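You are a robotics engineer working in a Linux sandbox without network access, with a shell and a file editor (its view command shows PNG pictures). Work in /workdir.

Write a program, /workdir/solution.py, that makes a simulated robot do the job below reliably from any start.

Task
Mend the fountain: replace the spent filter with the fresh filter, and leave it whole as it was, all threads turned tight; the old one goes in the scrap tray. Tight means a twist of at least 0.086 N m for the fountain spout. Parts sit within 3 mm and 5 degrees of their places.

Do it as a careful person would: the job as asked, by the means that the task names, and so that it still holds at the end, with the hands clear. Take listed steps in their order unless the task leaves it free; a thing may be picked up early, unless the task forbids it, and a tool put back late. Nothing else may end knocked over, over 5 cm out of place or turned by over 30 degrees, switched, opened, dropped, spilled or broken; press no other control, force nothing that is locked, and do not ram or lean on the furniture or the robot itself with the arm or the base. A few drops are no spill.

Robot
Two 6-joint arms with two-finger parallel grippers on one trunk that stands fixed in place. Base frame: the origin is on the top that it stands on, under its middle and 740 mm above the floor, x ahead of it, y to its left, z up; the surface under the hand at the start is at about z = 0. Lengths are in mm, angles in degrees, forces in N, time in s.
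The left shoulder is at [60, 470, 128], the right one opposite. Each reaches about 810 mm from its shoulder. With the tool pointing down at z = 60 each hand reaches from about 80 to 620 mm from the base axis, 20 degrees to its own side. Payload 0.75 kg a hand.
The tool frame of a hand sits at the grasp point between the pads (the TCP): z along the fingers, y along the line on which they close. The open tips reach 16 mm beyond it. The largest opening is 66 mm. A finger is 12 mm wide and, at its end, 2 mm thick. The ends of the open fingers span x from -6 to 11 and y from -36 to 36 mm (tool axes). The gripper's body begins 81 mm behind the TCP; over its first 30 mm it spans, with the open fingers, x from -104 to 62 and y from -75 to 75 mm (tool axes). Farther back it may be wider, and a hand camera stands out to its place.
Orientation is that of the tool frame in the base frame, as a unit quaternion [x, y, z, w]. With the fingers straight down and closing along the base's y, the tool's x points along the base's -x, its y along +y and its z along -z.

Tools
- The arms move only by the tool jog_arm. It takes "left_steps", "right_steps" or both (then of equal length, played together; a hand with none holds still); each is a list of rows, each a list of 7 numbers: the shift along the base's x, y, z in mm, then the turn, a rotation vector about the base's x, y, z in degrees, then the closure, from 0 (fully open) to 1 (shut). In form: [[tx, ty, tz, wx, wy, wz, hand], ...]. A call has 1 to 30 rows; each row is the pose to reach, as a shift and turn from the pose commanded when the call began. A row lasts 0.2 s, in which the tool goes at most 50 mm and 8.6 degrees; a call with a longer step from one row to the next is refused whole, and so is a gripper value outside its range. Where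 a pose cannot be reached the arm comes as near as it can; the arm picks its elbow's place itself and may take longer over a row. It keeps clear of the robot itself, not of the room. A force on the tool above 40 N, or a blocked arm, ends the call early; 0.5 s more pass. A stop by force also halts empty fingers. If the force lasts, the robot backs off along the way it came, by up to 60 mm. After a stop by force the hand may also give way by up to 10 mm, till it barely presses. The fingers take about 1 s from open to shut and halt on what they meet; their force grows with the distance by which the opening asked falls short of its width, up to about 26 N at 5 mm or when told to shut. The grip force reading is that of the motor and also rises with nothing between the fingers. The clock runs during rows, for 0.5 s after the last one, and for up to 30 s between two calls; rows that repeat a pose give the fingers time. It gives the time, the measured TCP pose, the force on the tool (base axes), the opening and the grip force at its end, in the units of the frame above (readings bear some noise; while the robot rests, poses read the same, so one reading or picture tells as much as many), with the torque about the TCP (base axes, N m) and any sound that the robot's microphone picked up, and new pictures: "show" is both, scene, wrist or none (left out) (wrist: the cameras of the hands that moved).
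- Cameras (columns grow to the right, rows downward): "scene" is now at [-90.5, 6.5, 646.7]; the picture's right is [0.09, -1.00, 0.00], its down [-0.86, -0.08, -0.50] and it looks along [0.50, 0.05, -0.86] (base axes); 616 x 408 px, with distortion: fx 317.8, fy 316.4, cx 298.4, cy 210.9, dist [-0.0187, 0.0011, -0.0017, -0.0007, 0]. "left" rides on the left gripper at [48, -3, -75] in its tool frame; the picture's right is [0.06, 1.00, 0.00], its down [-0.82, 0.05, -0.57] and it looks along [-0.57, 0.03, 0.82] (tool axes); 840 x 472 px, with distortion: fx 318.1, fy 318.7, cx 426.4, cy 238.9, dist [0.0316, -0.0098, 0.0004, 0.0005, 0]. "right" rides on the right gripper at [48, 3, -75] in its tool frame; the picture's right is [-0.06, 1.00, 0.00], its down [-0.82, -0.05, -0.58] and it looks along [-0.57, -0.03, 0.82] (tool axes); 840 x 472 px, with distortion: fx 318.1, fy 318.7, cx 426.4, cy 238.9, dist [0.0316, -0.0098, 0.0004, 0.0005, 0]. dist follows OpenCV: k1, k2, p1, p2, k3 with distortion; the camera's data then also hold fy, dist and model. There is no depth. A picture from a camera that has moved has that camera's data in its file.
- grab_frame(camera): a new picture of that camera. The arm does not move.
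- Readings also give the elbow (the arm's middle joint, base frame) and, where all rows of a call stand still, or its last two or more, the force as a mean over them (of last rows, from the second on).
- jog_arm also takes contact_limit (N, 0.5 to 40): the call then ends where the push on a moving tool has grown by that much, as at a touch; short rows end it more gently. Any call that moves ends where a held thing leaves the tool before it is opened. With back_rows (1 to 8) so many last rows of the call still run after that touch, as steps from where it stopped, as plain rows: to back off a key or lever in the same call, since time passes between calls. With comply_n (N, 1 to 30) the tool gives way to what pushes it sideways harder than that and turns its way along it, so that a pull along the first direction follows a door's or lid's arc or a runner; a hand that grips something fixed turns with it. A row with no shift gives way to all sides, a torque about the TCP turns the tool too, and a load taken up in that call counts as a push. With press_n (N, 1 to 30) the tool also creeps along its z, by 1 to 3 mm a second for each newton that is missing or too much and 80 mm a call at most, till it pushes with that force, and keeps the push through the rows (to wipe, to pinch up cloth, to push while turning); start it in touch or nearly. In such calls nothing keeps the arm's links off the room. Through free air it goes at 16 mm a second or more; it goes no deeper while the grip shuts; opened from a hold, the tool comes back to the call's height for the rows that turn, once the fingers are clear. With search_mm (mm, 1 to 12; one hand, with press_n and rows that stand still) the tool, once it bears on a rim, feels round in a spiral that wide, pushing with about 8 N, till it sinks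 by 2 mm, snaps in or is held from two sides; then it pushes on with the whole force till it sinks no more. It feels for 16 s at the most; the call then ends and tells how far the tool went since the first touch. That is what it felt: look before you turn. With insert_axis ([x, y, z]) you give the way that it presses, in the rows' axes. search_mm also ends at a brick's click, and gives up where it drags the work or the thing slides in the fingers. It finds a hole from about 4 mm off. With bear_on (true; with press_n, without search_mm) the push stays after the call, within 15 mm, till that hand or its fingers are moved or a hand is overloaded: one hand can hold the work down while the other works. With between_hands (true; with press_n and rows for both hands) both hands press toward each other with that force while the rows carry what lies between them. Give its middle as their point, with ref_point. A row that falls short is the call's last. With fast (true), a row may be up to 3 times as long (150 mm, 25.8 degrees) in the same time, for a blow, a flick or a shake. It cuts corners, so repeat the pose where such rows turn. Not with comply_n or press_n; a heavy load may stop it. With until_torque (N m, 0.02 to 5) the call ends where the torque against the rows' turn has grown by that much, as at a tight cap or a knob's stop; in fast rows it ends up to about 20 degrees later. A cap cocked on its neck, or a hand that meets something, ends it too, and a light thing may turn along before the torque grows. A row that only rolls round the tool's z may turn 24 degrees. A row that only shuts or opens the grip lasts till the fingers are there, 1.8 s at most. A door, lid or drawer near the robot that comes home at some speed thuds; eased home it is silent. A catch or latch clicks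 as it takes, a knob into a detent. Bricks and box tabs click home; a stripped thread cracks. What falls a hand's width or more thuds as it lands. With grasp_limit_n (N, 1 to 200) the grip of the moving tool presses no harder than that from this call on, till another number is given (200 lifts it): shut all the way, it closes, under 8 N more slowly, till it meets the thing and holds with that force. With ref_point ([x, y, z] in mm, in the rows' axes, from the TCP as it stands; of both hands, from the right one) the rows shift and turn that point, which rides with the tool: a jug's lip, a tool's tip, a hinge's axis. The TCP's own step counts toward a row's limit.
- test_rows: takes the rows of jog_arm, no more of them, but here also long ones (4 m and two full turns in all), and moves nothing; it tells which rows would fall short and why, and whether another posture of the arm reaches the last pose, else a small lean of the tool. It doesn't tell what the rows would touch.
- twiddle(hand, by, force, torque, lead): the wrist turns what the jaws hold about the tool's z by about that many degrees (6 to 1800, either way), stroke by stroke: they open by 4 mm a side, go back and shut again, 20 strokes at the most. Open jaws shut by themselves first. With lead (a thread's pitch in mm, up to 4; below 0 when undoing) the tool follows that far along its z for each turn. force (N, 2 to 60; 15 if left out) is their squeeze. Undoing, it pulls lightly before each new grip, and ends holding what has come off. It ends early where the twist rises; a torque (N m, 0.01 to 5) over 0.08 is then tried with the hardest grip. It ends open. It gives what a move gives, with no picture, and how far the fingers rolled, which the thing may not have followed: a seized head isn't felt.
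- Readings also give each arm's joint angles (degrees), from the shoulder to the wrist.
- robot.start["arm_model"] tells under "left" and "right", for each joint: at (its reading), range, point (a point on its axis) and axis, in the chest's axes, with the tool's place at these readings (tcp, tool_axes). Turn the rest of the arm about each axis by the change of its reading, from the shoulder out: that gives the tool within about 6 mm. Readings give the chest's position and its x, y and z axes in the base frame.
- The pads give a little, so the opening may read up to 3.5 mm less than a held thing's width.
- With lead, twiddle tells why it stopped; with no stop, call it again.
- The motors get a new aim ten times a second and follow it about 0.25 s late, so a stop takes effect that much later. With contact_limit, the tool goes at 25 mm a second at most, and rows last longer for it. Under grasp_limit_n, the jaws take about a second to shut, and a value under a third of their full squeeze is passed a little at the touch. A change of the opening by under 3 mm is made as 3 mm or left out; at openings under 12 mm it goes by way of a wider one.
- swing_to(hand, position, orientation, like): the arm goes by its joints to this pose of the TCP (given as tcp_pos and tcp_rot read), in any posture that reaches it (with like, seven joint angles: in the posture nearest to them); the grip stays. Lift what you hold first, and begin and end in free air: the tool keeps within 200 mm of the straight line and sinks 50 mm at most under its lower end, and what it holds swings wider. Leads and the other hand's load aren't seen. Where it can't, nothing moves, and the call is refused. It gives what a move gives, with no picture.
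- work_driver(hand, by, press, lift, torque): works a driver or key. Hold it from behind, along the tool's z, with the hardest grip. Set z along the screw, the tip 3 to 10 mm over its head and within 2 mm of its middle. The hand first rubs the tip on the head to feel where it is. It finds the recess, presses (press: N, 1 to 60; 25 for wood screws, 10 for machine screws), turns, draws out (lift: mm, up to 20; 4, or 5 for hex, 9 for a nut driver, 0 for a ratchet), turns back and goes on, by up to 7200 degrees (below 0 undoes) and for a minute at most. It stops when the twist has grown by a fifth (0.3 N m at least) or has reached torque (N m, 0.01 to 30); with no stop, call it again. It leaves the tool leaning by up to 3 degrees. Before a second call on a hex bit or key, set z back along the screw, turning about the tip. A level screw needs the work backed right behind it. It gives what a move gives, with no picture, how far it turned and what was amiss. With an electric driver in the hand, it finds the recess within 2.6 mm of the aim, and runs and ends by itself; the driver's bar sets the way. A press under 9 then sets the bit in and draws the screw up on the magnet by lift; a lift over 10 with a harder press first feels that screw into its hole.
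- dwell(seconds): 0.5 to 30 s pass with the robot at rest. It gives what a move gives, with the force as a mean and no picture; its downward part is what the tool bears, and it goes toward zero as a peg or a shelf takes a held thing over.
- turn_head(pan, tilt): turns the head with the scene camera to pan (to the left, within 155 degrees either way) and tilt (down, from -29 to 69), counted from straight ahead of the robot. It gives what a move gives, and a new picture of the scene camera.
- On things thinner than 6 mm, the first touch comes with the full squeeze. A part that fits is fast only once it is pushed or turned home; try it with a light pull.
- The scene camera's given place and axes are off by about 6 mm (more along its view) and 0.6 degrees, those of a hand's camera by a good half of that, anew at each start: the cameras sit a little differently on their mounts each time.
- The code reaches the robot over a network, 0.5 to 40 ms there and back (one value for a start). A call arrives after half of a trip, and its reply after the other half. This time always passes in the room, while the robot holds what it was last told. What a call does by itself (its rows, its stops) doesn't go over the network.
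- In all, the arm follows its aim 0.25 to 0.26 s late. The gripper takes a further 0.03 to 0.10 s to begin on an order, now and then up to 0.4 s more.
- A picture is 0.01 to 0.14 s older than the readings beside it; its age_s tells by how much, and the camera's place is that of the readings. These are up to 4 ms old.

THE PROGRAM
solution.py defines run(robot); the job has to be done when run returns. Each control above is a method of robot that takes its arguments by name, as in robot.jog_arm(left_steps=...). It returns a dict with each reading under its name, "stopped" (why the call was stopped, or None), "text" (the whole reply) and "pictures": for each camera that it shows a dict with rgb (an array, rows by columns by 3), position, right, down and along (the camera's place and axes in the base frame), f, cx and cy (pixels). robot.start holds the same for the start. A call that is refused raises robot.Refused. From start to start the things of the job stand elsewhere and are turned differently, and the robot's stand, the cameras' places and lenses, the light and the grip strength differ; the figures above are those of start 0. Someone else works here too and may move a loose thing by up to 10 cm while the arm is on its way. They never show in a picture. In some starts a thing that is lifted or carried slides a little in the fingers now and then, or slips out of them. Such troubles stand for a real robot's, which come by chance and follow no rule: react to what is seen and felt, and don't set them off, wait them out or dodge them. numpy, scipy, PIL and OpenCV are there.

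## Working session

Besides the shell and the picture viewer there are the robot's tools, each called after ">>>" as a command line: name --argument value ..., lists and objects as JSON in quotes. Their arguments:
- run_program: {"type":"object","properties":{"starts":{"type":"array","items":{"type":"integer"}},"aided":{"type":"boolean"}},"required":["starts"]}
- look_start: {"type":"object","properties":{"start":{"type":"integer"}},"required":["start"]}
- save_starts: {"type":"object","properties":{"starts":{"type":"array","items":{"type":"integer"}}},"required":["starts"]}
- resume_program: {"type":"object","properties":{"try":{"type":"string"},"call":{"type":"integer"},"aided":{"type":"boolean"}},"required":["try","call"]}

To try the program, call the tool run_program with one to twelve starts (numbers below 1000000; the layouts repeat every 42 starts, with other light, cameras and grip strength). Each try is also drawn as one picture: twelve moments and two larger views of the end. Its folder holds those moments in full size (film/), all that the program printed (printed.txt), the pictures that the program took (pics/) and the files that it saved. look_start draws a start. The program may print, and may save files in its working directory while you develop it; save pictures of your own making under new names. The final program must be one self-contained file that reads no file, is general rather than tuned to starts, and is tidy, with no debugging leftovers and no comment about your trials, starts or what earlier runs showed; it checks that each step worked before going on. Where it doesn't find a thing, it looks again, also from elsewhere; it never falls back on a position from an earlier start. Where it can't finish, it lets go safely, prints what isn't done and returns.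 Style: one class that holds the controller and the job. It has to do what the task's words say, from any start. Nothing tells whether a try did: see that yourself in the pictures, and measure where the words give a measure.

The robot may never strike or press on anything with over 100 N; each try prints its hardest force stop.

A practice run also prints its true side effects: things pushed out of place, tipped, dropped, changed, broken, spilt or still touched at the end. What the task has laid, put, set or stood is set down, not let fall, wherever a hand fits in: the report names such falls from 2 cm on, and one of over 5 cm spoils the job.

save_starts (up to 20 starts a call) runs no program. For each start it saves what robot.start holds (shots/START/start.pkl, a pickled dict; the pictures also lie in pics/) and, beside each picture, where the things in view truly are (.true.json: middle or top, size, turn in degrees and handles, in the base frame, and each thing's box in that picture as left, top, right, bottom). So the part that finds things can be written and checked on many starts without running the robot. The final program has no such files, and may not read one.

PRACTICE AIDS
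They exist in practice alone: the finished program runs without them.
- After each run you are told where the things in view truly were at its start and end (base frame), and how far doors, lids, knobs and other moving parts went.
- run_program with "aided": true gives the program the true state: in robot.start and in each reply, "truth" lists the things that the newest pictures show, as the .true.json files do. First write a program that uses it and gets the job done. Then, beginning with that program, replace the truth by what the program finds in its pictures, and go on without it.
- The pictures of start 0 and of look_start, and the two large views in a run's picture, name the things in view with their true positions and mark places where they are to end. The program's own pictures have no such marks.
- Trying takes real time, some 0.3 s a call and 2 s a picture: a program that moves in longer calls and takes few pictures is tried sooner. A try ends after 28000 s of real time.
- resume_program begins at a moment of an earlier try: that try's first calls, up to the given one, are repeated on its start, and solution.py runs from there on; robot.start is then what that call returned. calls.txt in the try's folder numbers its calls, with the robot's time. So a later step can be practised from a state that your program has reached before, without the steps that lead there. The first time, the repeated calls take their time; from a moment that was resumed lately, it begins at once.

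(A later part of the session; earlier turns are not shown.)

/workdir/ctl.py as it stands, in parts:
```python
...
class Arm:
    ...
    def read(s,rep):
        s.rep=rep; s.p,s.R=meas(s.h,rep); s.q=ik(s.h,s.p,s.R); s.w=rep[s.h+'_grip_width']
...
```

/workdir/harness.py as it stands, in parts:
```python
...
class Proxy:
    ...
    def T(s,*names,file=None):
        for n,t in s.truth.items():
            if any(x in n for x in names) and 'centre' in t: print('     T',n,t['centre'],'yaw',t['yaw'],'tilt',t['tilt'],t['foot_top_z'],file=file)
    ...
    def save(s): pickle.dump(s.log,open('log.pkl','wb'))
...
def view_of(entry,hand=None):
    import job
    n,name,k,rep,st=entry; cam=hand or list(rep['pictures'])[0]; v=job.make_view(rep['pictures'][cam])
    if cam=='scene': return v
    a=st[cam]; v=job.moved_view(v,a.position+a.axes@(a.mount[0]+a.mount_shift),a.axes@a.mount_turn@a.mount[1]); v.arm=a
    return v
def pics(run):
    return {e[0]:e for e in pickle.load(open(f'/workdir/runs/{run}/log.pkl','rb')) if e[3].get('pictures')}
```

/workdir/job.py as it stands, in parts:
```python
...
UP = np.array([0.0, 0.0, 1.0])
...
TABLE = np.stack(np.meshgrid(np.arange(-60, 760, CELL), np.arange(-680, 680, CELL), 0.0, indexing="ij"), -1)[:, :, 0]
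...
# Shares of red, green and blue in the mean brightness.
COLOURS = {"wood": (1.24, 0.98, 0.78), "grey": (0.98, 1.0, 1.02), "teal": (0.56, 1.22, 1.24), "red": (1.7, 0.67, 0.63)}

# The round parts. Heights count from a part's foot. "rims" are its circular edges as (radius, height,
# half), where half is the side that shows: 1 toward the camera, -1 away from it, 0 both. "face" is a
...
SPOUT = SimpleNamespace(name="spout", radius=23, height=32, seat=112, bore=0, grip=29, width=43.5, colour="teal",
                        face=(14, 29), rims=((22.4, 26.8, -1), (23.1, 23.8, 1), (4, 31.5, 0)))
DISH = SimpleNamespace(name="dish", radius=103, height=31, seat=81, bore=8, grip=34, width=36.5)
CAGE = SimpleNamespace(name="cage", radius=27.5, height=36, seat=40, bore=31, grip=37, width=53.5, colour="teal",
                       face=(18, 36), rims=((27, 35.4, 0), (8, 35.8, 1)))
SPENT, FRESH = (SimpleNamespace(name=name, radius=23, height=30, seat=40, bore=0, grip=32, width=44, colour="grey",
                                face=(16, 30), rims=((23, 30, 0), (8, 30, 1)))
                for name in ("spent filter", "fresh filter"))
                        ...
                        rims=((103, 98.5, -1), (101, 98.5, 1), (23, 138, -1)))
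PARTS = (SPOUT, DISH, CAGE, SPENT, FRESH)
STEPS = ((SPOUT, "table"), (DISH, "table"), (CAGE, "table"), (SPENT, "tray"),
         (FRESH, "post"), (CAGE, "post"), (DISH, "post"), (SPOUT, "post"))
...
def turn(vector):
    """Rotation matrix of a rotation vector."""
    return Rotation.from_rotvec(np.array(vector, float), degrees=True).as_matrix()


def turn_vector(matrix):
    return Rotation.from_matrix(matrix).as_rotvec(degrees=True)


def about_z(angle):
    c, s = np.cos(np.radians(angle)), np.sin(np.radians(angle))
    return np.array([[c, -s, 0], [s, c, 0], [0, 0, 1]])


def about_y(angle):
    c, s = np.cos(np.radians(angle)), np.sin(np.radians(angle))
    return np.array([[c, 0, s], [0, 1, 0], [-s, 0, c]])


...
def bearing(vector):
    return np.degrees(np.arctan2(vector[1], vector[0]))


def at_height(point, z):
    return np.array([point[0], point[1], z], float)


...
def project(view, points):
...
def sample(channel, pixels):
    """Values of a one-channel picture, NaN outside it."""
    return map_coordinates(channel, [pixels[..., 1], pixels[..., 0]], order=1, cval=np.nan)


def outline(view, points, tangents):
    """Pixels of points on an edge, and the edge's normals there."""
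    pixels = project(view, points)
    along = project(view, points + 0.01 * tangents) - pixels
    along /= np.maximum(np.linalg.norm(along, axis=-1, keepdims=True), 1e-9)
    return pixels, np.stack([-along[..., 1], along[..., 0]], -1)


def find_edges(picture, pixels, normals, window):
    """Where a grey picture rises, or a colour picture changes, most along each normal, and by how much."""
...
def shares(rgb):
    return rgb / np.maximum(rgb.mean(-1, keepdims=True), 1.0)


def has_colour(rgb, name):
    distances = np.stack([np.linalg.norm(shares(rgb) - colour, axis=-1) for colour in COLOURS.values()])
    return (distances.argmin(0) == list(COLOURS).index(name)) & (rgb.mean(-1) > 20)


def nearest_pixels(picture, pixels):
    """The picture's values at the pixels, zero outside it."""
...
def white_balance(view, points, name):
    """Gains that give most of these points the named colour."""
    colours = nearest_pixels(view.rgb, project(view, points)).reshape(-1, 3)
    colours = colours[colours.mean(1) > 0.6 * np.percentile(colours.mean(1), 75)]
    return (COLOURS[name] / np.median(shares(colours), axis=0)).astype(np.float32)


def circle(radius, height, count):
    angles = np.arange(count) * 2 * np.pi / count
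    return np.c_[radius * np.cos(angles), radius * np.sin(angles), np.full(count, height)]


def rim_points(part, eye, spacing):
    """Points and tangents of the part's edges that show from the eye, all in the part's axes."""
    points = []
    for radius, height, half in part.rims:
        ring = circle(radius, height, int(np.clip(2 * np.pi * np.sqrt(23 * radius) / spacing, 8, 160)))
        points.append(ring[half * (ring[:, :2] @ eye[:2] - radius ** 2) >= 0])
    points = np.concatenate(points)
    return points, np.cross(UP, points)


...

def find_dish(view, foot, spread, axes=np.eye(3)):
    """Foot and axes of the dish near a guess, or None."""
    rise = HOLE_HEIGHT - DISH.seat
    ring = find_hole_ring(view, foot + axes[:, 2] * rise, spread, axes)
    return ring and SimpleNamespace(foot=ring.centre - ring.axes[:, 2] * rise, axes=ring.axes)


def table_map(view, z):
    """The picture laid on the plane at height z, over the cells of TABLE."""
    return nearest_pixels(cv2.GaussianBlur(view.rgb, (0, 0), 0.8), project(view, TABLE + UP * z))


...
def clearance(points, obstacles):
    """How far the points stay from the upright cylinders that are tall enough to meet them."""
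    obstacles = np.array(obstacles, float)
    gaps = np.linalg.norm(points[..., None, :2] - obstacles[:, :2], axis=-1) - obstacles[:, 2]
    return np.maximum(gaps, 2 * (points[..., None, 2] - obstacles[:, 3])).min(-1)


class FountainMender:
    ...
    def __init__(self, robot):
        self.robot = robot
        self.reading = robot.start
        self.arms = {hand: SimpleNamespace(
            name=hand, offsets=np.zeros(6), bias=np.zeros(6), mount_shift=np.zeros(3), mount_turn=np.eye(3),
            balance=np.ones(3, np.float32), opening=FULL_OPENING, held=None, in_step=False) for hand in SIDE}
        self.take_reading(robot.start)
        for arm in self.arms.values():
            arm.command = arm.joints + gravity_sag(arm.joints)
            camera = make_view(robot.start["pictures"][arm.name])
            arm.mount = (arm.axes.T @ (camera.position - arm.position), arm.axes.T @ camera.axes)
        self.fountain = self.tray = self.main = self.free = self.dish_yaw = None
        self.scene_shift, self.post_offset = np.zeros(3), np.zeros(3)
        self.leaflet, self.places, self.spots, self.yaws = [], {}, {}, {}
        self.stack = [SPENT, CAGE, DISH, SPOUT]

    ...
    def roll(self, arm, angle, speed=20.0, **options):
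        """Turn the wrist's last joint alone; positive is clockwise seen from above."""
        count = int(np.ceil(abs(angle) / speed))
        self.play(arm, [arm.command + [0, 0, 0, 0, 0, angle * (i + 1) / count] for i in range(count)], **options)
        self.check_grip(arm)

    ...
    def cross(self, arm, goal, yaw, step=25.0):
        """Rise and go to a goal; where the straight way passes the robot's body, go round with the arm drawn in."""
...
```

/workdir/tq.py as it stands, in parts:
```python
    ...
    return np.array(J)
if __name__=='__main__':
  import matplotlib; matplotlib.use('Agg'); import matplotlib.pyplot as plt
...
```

View /workdir/tmp/m.png

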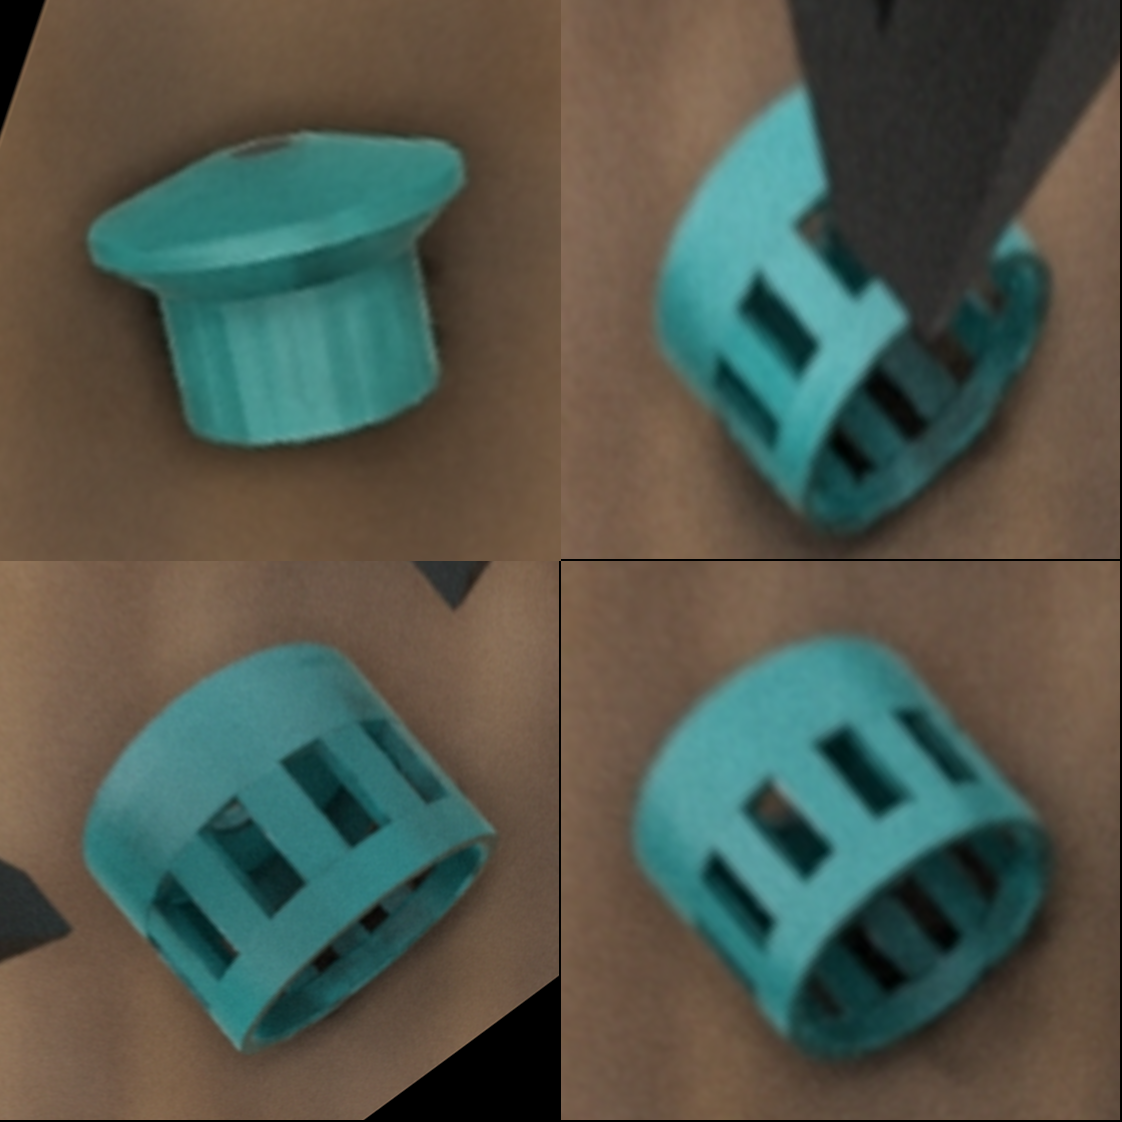

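```bash
cd /workdir && cp job.py tmp/job_before_fallen.py && python - <<'E'
s=open('job.py').read()
def rep(a,b,n=1):
    global s
    assert s.count(a)==n,(a,s.count(a))
    s=s.replace(a,b)
a=s.index('def rim_points('); b=s.index('def find_dish(')
new='''def silhouette(profile, eye, spacing):
    """Points and tangents of the outline of a round solid with this profile, as seen from the eye."""
    profile, radial = np.array(profile, float), circle(1, 0, int(140 / spacing))
    corners = profile[:, None, :1] * radial + profile[:, None, 1:] * UP
    slants = np.diff(corners, axis=0)
    facing = (np.cross(np.cross(UP, radial), slants) * (eye - corners[:-1])).sum(-1) > 0
    flanks = facing != np.roll(facing, 1, axis=1)
    edges = [(point, np.cross(UP, point)) for point in corners[1:-1][facing[:-1] != facing[1:]]]
    for start, slant in zip(corners[:-1][flanks], slants[flanks]):
        edges += [(start + slant * share, slant) for share in np.arange(0.1, 0.9, spacing / np.linalg.norm(slant))]
    return edges


def edge_points(part, eye, spacing):
    """Points and tangents of the part's edges that show from the eye, all in the part's axes."""
    edges = silhouette(part.profile, eye, spacing) if hasattr(part, "profile") else []
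    for radius, height, half in part.rims:
        ring = circle(radius, height, int(np.clip(2 * np.pi * np.sqrt(23 * radius) / spacing, 8, 160)))
        ring = ring[half * (ring[:, :2] @ eye[:2] - radius ** 2) >= 0]
        edges += zip(ring, np.cross(UP, ring))
    return np.moveaxis(np.array(edges), 1, 0)


def rough_poses(view, part, middles, attitudes, grain, among):
    """The few among these middles and axes of a part at which its edges and colour match the picture best."""
    guess = middles.mean(0)
    sigma = max(0.6 * grain * view.lens[0, 0] / np.linalg.norm(guess - view.position), 0.8)
    smooth = cv2.GaussianBlur(view.rgb, (0, 0), sigma)
    slopes = np.stack(np.gradient(smooth, axis=(1, 0)), -1) * sigma
    tensor = np.einsum("...ci,...cj->...ij", slopes, slopes)
    coloured = has_colour(smooth, part.colour)
    poses = []
    for axes in attitudes:
        feet = middles - axes[:, 2] * part.height / 2
        share = nearest_pixels(coloured, project(view, feet[:, None] + circle(*part.face, 8) @ axes.T)).mean(1)
        feet, share = feet[share > 0.45], share[share > 0.45]
        if among:
            round_it = project(view, feet[:, None] * [1, 1, 0] + circle(part.radius + 25, 0, 12))
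            on_wood = nearest_pixels(has_colour(smooth, "wood"), round_it).mean(1) > 0.4
            feet, share = feet[on_wood], share[on_wood]
            free = clearance(feet * [1, 1, 0], among) > 12
            feet, share = feet[free], share[free]
        points, tangents = edge_points(part, axes.T @ (view.position - guess) + UP * part.height / 2, 5.0)
        pixels, normals = outline(view, feet[:, None] + points @ axes.T, tangents @ axes.T)
        local = nearest_pixels(tensor, pixels)
        across = np.einsum("...i,...ij,...j->...", normals, local, normals).clip(0)
        along = np.sqrt((np.trace(local, axis1=-2, axis2=-1) - across).clip(0))
        score = ((np.sqrt(across) - along).clip(0) / (np.sqrt(across) + along + 8)).mean(1) * np.sqrt(share)
        for _ in range(min(3, len(score))):
            best = score.argmax()
            poses.append((score[best], feet[best], axes))
            score = score * (np.linalg.norm(feet - feet[best], axis=1) > 2.5 * grain)
    poses.sort(key=lambda pose: -pose[0])
    return [pose[1:] for pose in poses[:3 + (len(attitudes) + 9) // 10] if pose[0] > 0.75 * poses[0][0]]


def find_part(view, part, foot, spread, axes=np.eye(3), lean=1.0, least=0.55, among=None, attitudes=()):
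    """Foot and axes of a round part within the spread (along the axes) of a guess, or None.

    With obstacles to be among, the part has to be on bare wood and clear of them.
    With attitudes, it is turned about its middle into one of these.
    """
    middle = foot + axes[:, 2] * part.height / 2
    scale = view.lens[0, 0] / np.linalg.norm(foot + axes[:, 2] * part.height - view.position)
    grain = np.clip(part.radius / 8, 1 / scale, max(2.0, 1 / scale))
    shifts = np.stack(np.meshgrid(*[np.arange(-(half // step), half // step + 1) * step for half, step in
                                    zip(spread, (grain, grain, 2 * grain))]), -1).reshape(-1, 3) @ axes.T
    leanings = attitudes or [axes @ about_y(pitch) for pitch in np.arange(-(lean // 6), lean // 6 + 1) * 6]
    best = None
    for start, leaning in rough_poses(view, part, middle + shifts, leanings, grain, among):
        base = leaning if attitudes else axes
        level = (foot if not attitudes else middle - leaning[:, 2] * part.height / 2) @ axes[:, 2]
        points, tangents = edge_points(part, leaning.T @ (view.position - start), 1.5)

        def placed(pose):
            turned = base @ turn([pose[3], pose[4], 0])
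            return pose[:3] + points @ turned.T, tangents @ turned.T

        def gaps(pose):
            return ((project(view, placed(pose)[0]) - edges) * normals).sum(1)[peak > 6]

        def misfit(pose):
            gap = gaps(pose)
            return np.r_[np.sign(gap) * softness * np.sqrt(np.log1p((gap / softness) ** 2)),
                         (pose[:3] @ axes[:, 2] - level) / spread[2], pose[3:] / lean]

        pose = np.r_[start, turn_vector(base.T @ leaning)[:2]]
        for window in (max(1.2 * grain * scale, 2), max(0.5 * grain * scale, 2), 2):
            pixels, normals = outline(view, *placed(pose))
            edges, peak = find_edges(view.rgb, pixels, normals, window)
            softness = max(window / 5, 0.5)
            pose = least_squares(misfit, pose, max_nfev=20).x
        in_view = np.isfinite(sample(view.rgb[..., 0], pixels)).sum()
        match = np.sum(abs(gaps(pose)) < 0.8) / max(in_view, len(points) / 2)
        if match >= least and np.abs(misfit(pose)[-3:]).max() < 4:
            least = match
            best = SimpleNamespace(foot=pose[:3], axes=base @ turn([pose[3], pose[4], 0]), match=match)
    return best


'''
s=s[:a]+new+s[b:]
open('job.py','w').write(s)
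E
cat > t_fall.py <<'E'
from rect import *
import harness,time,job
from types import SimpleNamespace as NS
LY={'spout':NS(radius=23,height=32,colour='teal',face=(8,16),tilt=74,rims=(),profile=((0,0),(16,0),(16,17.5),(23,24),(22.5,27),(4,31.7),(0,31.7))),
'cage':NS(radius=27.5,height=36,colour='teal',face=(10,18),tilt=90,rims=((27.4,6,1),(27.4,20,1)),profile=((0,0),(27.4,0),(27.4,36),(0,36))),
'spent':NS(radius=23,height=30,colour='wood',face=(8,15),tilt=90,rims=((23,2.5,1),(23,27.5,1)),profile=((0,0),(23,0),(23,30),(0,30)))}
def draw(v,sh,s,c):
    im=v.rgb.clip(0,255).astype(np.uint8); x,y=project(v,c).astype(int); h=int(np.clip(50*318/np.linalg.norm(v.position-c),25,150)); k=150/h
    x=int(np.clip(x,0,im.shape[1])); y=int(np.clip(y,0,im.shape[0]))
    im=cv2.resize(np.pad(im,((h,h),(h,h),(0,0)))[y:y+2*h,x:x+2*h],(300,300),interpolation=cv2.INTER_CUBIC)
    if s:
        P,_=edge_points(sh,s.axes.T@(v.position-s.foot),2.5)
        for p in project(v,s.foot+P@s.axes.T): cv2.circle(im,(int((p[0]-x+h+.5)*k),int((p[1]-y+h+.5)*k)),1,(255,255,0),-1)
        cv2.putText(im,f'{s.match:.2f}',(3,15),0,0.5,(255,255,0),1)
    return im
if __name__=='__main__':
  ims=[]
  for run,name,c,ks in (('029_start42','spout',[434,216,20],[225,445]),('028_start43','cage',[1,-140,28],[410,415,419,434]),('027_start41','spent',[400,46,23],[222,226,230,236])):
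    P=harness.pics(run); sh=LY[name]; c=np.array(c,float)
    for k in ks:
        e=P[max(i for i in P if i<=k)]; v=harness.view_of(e)
        if 'scene' in e[3]['pictures']: v.rgb*=white_balance(v,TABLE[30:110:2,70:270:2],'wood')
        else: v.rgb*=v.arm.balance
        t=time.time(); s=find_part(v,sh,at_height(c+[20,-30,0],24-sh.height/2),(130,130,7),lean=6,least=0.3,attitudes=[about_z(b)@about_y(sh.tilt) for b in range(0,360,15)])
        print(run,e[0],round(time.time()-t,1),s and (s.foot+s.axes[:,2]*sh.height/2,round(bearing(s.axes[:,2])),round(np.degrees(np.arccos(s.axes[2,2]))),round(s.match,2)))
        ims.append(draw(v,sh,s,c))
  save(ims,5)
E
python t_fall.py
```

```text
029_start42 225 1.1 (array([434.66, 217.07,  22.12]), 105, 73, np.float64(0.76))
029_start42 445 0.6 (array([449.27, 221.35,  17.79]), 96, 82, np.float64(0.95))
028_start43 409 1.9 (array([   0.74, -140.63,   21.04]), 130, 91, np.float64(0.77))
028_start43 415 1.6 (array([   5.57, -136.01,   15.52]), -48, 83, np.float64(0.75))
028_start43 419 1.6 (array([   3.73, -142.65,   23.25]), 130, 92, np.float64(0.67))
028_start43 434 1.6 (array([   5.63, -137.99,   16.86]), -48, 82, np.float64(0.73))
027_start41 222 7.1 None
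027_start41 226 2.9 (array([477.36, 117.73,  20.66]), -81, 95, np.float64(0.5))
027_start41 230 3.0 (array([557.51, 126.93,  19.69]), 99, 86, np.float64(0.56))
027_start41 236 4.3 (array([398.17,  48.85,  19.63]), -78, 93, np.float64(0.65))
```

View /workdir/tmp/m.png

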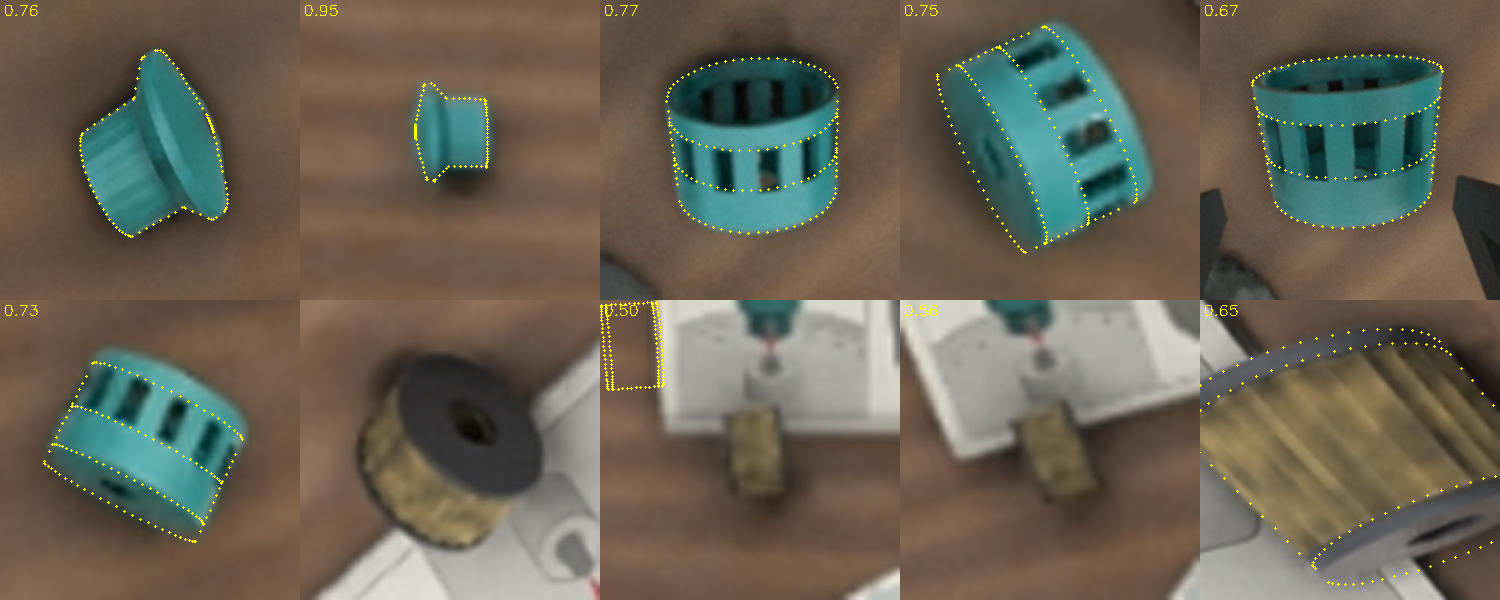

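```bash
cd /workdir && python - <<'E'
from rect import *
import harness
P=harness.pics('027_start41')
for k in (222,226,230,234,236):
    e=P[k]; v=harness.view_of(e)
    if 'scene' in e[3]['pictures']: v.rgb*=white_balance(v,TABLE[30:110:2,70:270:2],'wood')
    else: v.rgb*=v.arm.balance
    c=np.array([400,46,23.]); d=v.position-c; d[1]=0; d/=np.linalg.norm(d)
    pts=np.array([c+about_y(a)@d*23+[0,y,0] for a in (-30,-15,0,15,30) for y in (-5,0,5)])
    col=nearest_pixels(cv2.GaussianBlur(v.rgb,(0,0),1),project(v,pts)); w=nearest_pixels(cv2.GaussianBlur(v.rgb,(0,0),1),project(v,TABLE[60:105:2,190:230:2].reshape(-1,3))); w=w[has_colour(w,'wood')]
    print(k,np.median(shares(col),0),np.median(col.mean(1)),'wood',np.median(shares(w),0),shares(w).std(0),np.median(w.mean(1)))
import glob
for f in sorted(glob.glob('runs/028_*'))[:12]:
    P=harness.pics(f[5:]); out=[]
    for k,e in P.items():
        cam=list(e[3]['pictures'])[0]
        if cam=='scene': continue
        a=e[4][cam]
        if a.held and 'spent' in a.held.part.name and a.position[2]>165:
            v=harness.view_of(e); v.rgb*=a.balance
            pts=a.position+(a.held.foot+np.array([[23*np.cos(t),23*np.sin(t),-h] for t in np.radians([-20,-10,0,10,20]) for h in (12,16,20)]))@a.axes.T
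            col=nearest_pixels(cv2.GaussianBlur(v.rgb,(0,0),1),project(v,pts)); w=v.rgb[:200:4,::4].reshape(-1,3); w=w[has_colour(w,'wood')]
            print(f,k,np.median(shares(col),0),np.median(col.mean(1)),'wood',np.median(shares(w),0),shares(w).std(0)); break
E
```

```text
222 [1.2  1.05 0.74] 104.9519 wood [1.24 0.98 0.78] [0.02 0.01 0.01] 117.25217
226 [1.2  1.05 0.74] 88.71381 wood [1.25 0.98 0.77] [0.01 0.01 0.01] 95.54695
230 [1.2  1.05 0.75] 87.78736 wood [1.25 0.98 0.77] [0.02 0.01 0.01] 94.62137
234 [1.2  1.05 0.75] 85.204735 wood [1.25 0.98 0.77] [0.02 0.01 0.01] 96.916046
236 [1.21 1.06 0.74] 106.6556 wood [1.25 0.98 0.78] [0.02 0.01 0.01] 114.30393
runs/028_start21 186 [1.2  1.07 0.73] 72.29364 wood [1.23 0.98 0.79] [0.02 0.01 0.02]
runs/028_start30 194 [1.22 1.05 0.73] 83.097565 wood [1.26 0.97 0.77] [0.03 0.02 0.02]
runs/028_start40 182 [1.2  1.05 0.74] 70.04063 wood [1.24 0.98 0.78] [0.03 0.02 0.03]
runs/028_start42 188 [1.22 1.06 0.72] 73.76498 wood [1.25 0.98 0.77] [0.03 0.02 0.03]
runs/028_start43 190 [1.21 1.05 0.74] 99.02945 wood [1.24 0.98 0.78] [0.02 0.02 0.02]
runs/028_start44 185 [1.21 1.05 0.74] 84.585915 wood [1.25 0.97 0.78] [0.03 0.02 0.02]
runs/028_start45 185 [1.21 1.05 0.74] 83.32819 wood [1.25 0.98 0.78] [0.03 0.02 0.03]
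runs/028_start47 200 [1.23 1.06 0.72] 81.79316 wood [1.23 0.98 0.79] [0.02 0.01 0.02]
runs/028_start48 195 [1.21 1.06 0.74] 75.84461 wood [1.24 0.98 0.78] [0.03 0.02 0.02]
runs/028_start63 185 [1.21 1.07 0.73] 55.854492 wood [1.24 0.97 0.79] [0.02 0.02 0.02]
runs/028_start72 194 [1.2  1.06 0.74] 79.48788 wood [1.25 0.98 0.77] [0.03 0.02 0.02]
runs/028_start9 199 [1.2  1.06 0.74] 83.535385 wood [1.24 0.98 0.78] [0.03 0.02 0.02]
```

```bash
cd /workdir && python - <<'E'
s=open('job.py').read()
def rep(a,b,n=1):
    global s
    assert s.count(a)==n,(a,s.count(a))
    s=s.replace(a,b)
rep('''COLOURS = {"wood": (1.24, 0.98, 0.78), "grey": (0.98, 1.0, 1.02), "teal": (0.56, 1.22, 1.24), "red": (1.7, 0.67, 0.63)}
''','''COLOURS = {"wood": (1.24, 0.98, 0.78), "grey": (0.98, 1.0, 1.02), "teal": (0.56, 1.22, 1.24),
           "red": (1.7, 0.67, 0.63), "olive": (1.19, 1.07, 0.73)}
''')
rep('''    distances = np.stack([np.linalg.norm(shares(rgb) - colour, axis=-1) for colour in COLOURS.values()])
    return (distances.argmin(0) == list(COLOURS).index(name)) & (rgb.mean(-1) > 20)
''','''    """Where the picture is nearer to this colour than to any other of the common ones."""
    distances = [np.linalg.norm(shares(rgb) - COLOURS[key], axis=-1) for key in (name, "wood", "grey", "teal", "red")]
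    return (np.argmin(distances, 0) == 0) & (rgb.mean(-1) > 20)
''')
rep('''PARTS = (SPOUT, DISH, CAGE, SPENT, FRESH)
''','''# The same parts when they have fallen over. "profile" is the outline as (radius, height) and "tilt" the angle
# of the axis from upright. The fingers take them at half their "height", which is "tipped" above the table
# when the hand leans to stand them up.
SPOUT.lying = SimpleNamespace(radius=23, height=50, tilt=74, grip=28, tipped=29.5, colour="teal", face=(8, 20), rims=(),
                              profile=((0, 0), (16, 0), (16, 17.5), (23, 24), (22.5, 27), (4, 31.7), (0, 31.7)))
CAGE.lying = SimpleNamespace(radius=27.5, height=36, tilt=90, grip=33, tipped=31.5, colour="teal", face=(20, 18), rims=(),
                             profile=((0, 0), (27.4, 0), (27.4, 36), (0, 36)))
SPENT.lying, FRESH.lying = (SimpleNamespace(radius=23, height=30, tilt=90, grip=28, tipped=26.5, colour=colour,
                                            face=(19, 15), rims=((23, 2.5, 1), (23, 27.5, 1)),
                                            profile=((0, 0), (23, 0), (23, 30), (0, 30)))
                            for colour in ("olive", "grey"))
PARTS = (SPOUT, DISH, CAGE, SPENT, FRESH)
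''')
rep('''def table_map(view, z):''','''def find_lying(view, shape, foot, spread, among=None):
    """The point on the ground under a part that lies on its side near a guess, and the part's axes; or None."""
    attitudes = [about_z(yaw) @ about_y(shape.tilt) for yaw in range(0, 180 if shape.tilt == 90 else 360, 15)]
    seen = find_part(view, shape, foot + UP * (shape.radius - shape.height / 2), (spread, spread, 4), lean=6,
                     among=among, attitudes=attitudes)
    if seen is None:
        return None
    axes = seen.axes
    if shape is CAGE.lying:
        wall = circle(shape.radius, 0, 90) @ axes.T
        wall = seen.foot + wall[wall @ (view.position - seen.foot) > 8 * np.linalg.norm(view.position - seen.foot)]
        slotted, plain = (nearest_pixels(view.rgb, project(view, wall + axes[:, 2] * h)).mean(-1) for h in (10, 26))
        if abs(np.diff(slotted)).sum() < abs(np.diff(plain)).sum():
            axes = axes @ about_y(180)
    return SimpleNamespace(foot=seen.foot + seen.axes[:, 2] * shape.height / 2 - UP * shape.radius, axes=axes, match=seen.match)


def table_map(view, z):''')
open('job.py','w').write(s)
E
cat > t_fall.py <<'E'
from rect import *
import harness,time,job
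from types import SimpleNamespace as NS
def draw(v,sh,s,c,txt=''):
    im=v.rgb.clip(0,255).astype(np.uint8); x,y=project(v,c).astype(int); h=int(np.clip(50*318/np.linalg.norm(v.position-c),25,150)); k=125/h
    x=int(np.clip(x,0,im.shape[1])); y=int(np.clip(y,0,im.shape[0]))
    im=cv2.resize(np.pad(im,((h,h),(h,h),(0,0)))[y:y+2*h,x:x+2*h],(250,250),interpolation=cv2.INTER_CUBIC)
    if s:
        foot=s.foot+UP*sh.radius-s.axes[:,2]*sh.height/2
        P,_=edge_points(sh,s.axes.T@(v.position-foot),2.5)
        for p in project(v,foot+P@s.axes.T): cv2.circle(im,(int((p[0]-x+h+.5)*k),int((p[1]-y+h+.5)*k)),1,(255,255,0),-1)
        a,b=[(int((p[0]-x+h+.5)*k),int((p[1]-y+h+.5)*k)) for p in project(v,[foot,foot+s.axes[:,2]*45])]; cv2.arrowedLine(im,a,b,(255,0,0),1)
        txt+=f' {s.match:.2f}'
    cv2.putText(im,txt,(3,15),0,0.5,(255,255,0),1)
    return im
def get(e):
    v=harness.view_of(e)
    if 'scene' in e[3]['pictures']: v.rgb*=white_balance(v,TABLE[30:110:2,70:270:2],'wood')
    else: v.rgb*=v.arm.balance
    return v
if __name__=='__main__':
  ims=[]
  for run,part,c,ks in (('029_start42',SPOUT,[434,216,20],[225,445]),('028_start43',CAGE,[1,-140,28],[388,392,397,401,410,415,419,424,434,438]),('027_start41',SPENT,[400,46,23],[222,226,230,234,236,238])):
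    P=harness.pics(run); sh=part.lying; c=np.array(c,float)
    for k in ks:
        e=P[max(i for i in P if i<=k)]; v=get(e)
        t=time.time(); s=find_lying(v,sh,at_height(c+[20,-30,0],0),130)
        print(run,e[0],round(time.time()-t,1),s and (s.foot,round(bearing(s.axes[:,2])),round(np.degrees(np.arccos(s.axes[2,2]))),round(s.match,2)))
        ims.append(draw(v,sh,s,c,str(e[0])))
  save(ims,6)
E
python t_fall.py
```

```text
029_start42 225 1.0 (array([432.52, 225.41,   1.63]), 105, 73, np.float64(0.76))
029_start42 445 0.3 (array([449.01, 230.53,  -4.72]), 96, 82, np.float64(0.95))
028_start43 373 1.3 (array([ -14.23, -100.6 ,   -3.13]), -136, 81, np.float64(0.59))
028_start43 373 1.2 (array([ -14.23, -100.6 ,   -3.13]), -136, 81, np.float64(0.59))
028_start43 397 0.2 (array([   7.06, -138.24,   -4.74]), 132, 90, np.float64(0.84))
028_start43 401 0.2 (array([   6.96, -139.25,   -4.2 ]), 132, 90, np.float64(0.81))
028_start43 409 0.7 (array([   1.27, -141.08,   -5.31]), 131, 90, np.float64(0.93))
028_start43 415 0.2 (array([   6.82, -136.78,   -4.95]), 132, 91, np.float64(0.9))
028_start43 419 0.6 (array([   3.91, -142.9 ,   -3.88]), 130, 91, np.float64(0.91))
028_start43 420 0.7 (array([   3.92, -142.9 ,   -3.78]), 130, 91, np.float64(0.92))
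028_start43 434 0.3 (array([   7.05, -139.53,   -4.29]), 132, 91, np.float64(0.77))
028_start43 438 0.6 (array([   4.48, -142.66,   -4.04]), 130, 91, np.float64(0.89))
027_start41 222 0.5 (array([394.7 ,  48.62,   1.79]), 99, 91, np.float64(0.72))
027_start41 226 0.3 (array([403.58,  46.6 ,  -1.42]), 91, 92, np.float64(0.79))
027_start41 230 0.2 (array([404.03,  46.02,   1.16]), 95, 84, np.float64(0.73))
027_start41 234 0.2 (array([398.76,  47.19,  -0.25]), 94, 87, np.float64(0.7))
027_start41 236 0.6 (array([397.78,  48.83,  -2.94]), 102, 87, np.float64(0.62))
027_start41 238 0.3 (array([405.57,  49.41,   2.26]), 89, 83, np.float64(0.67))
```

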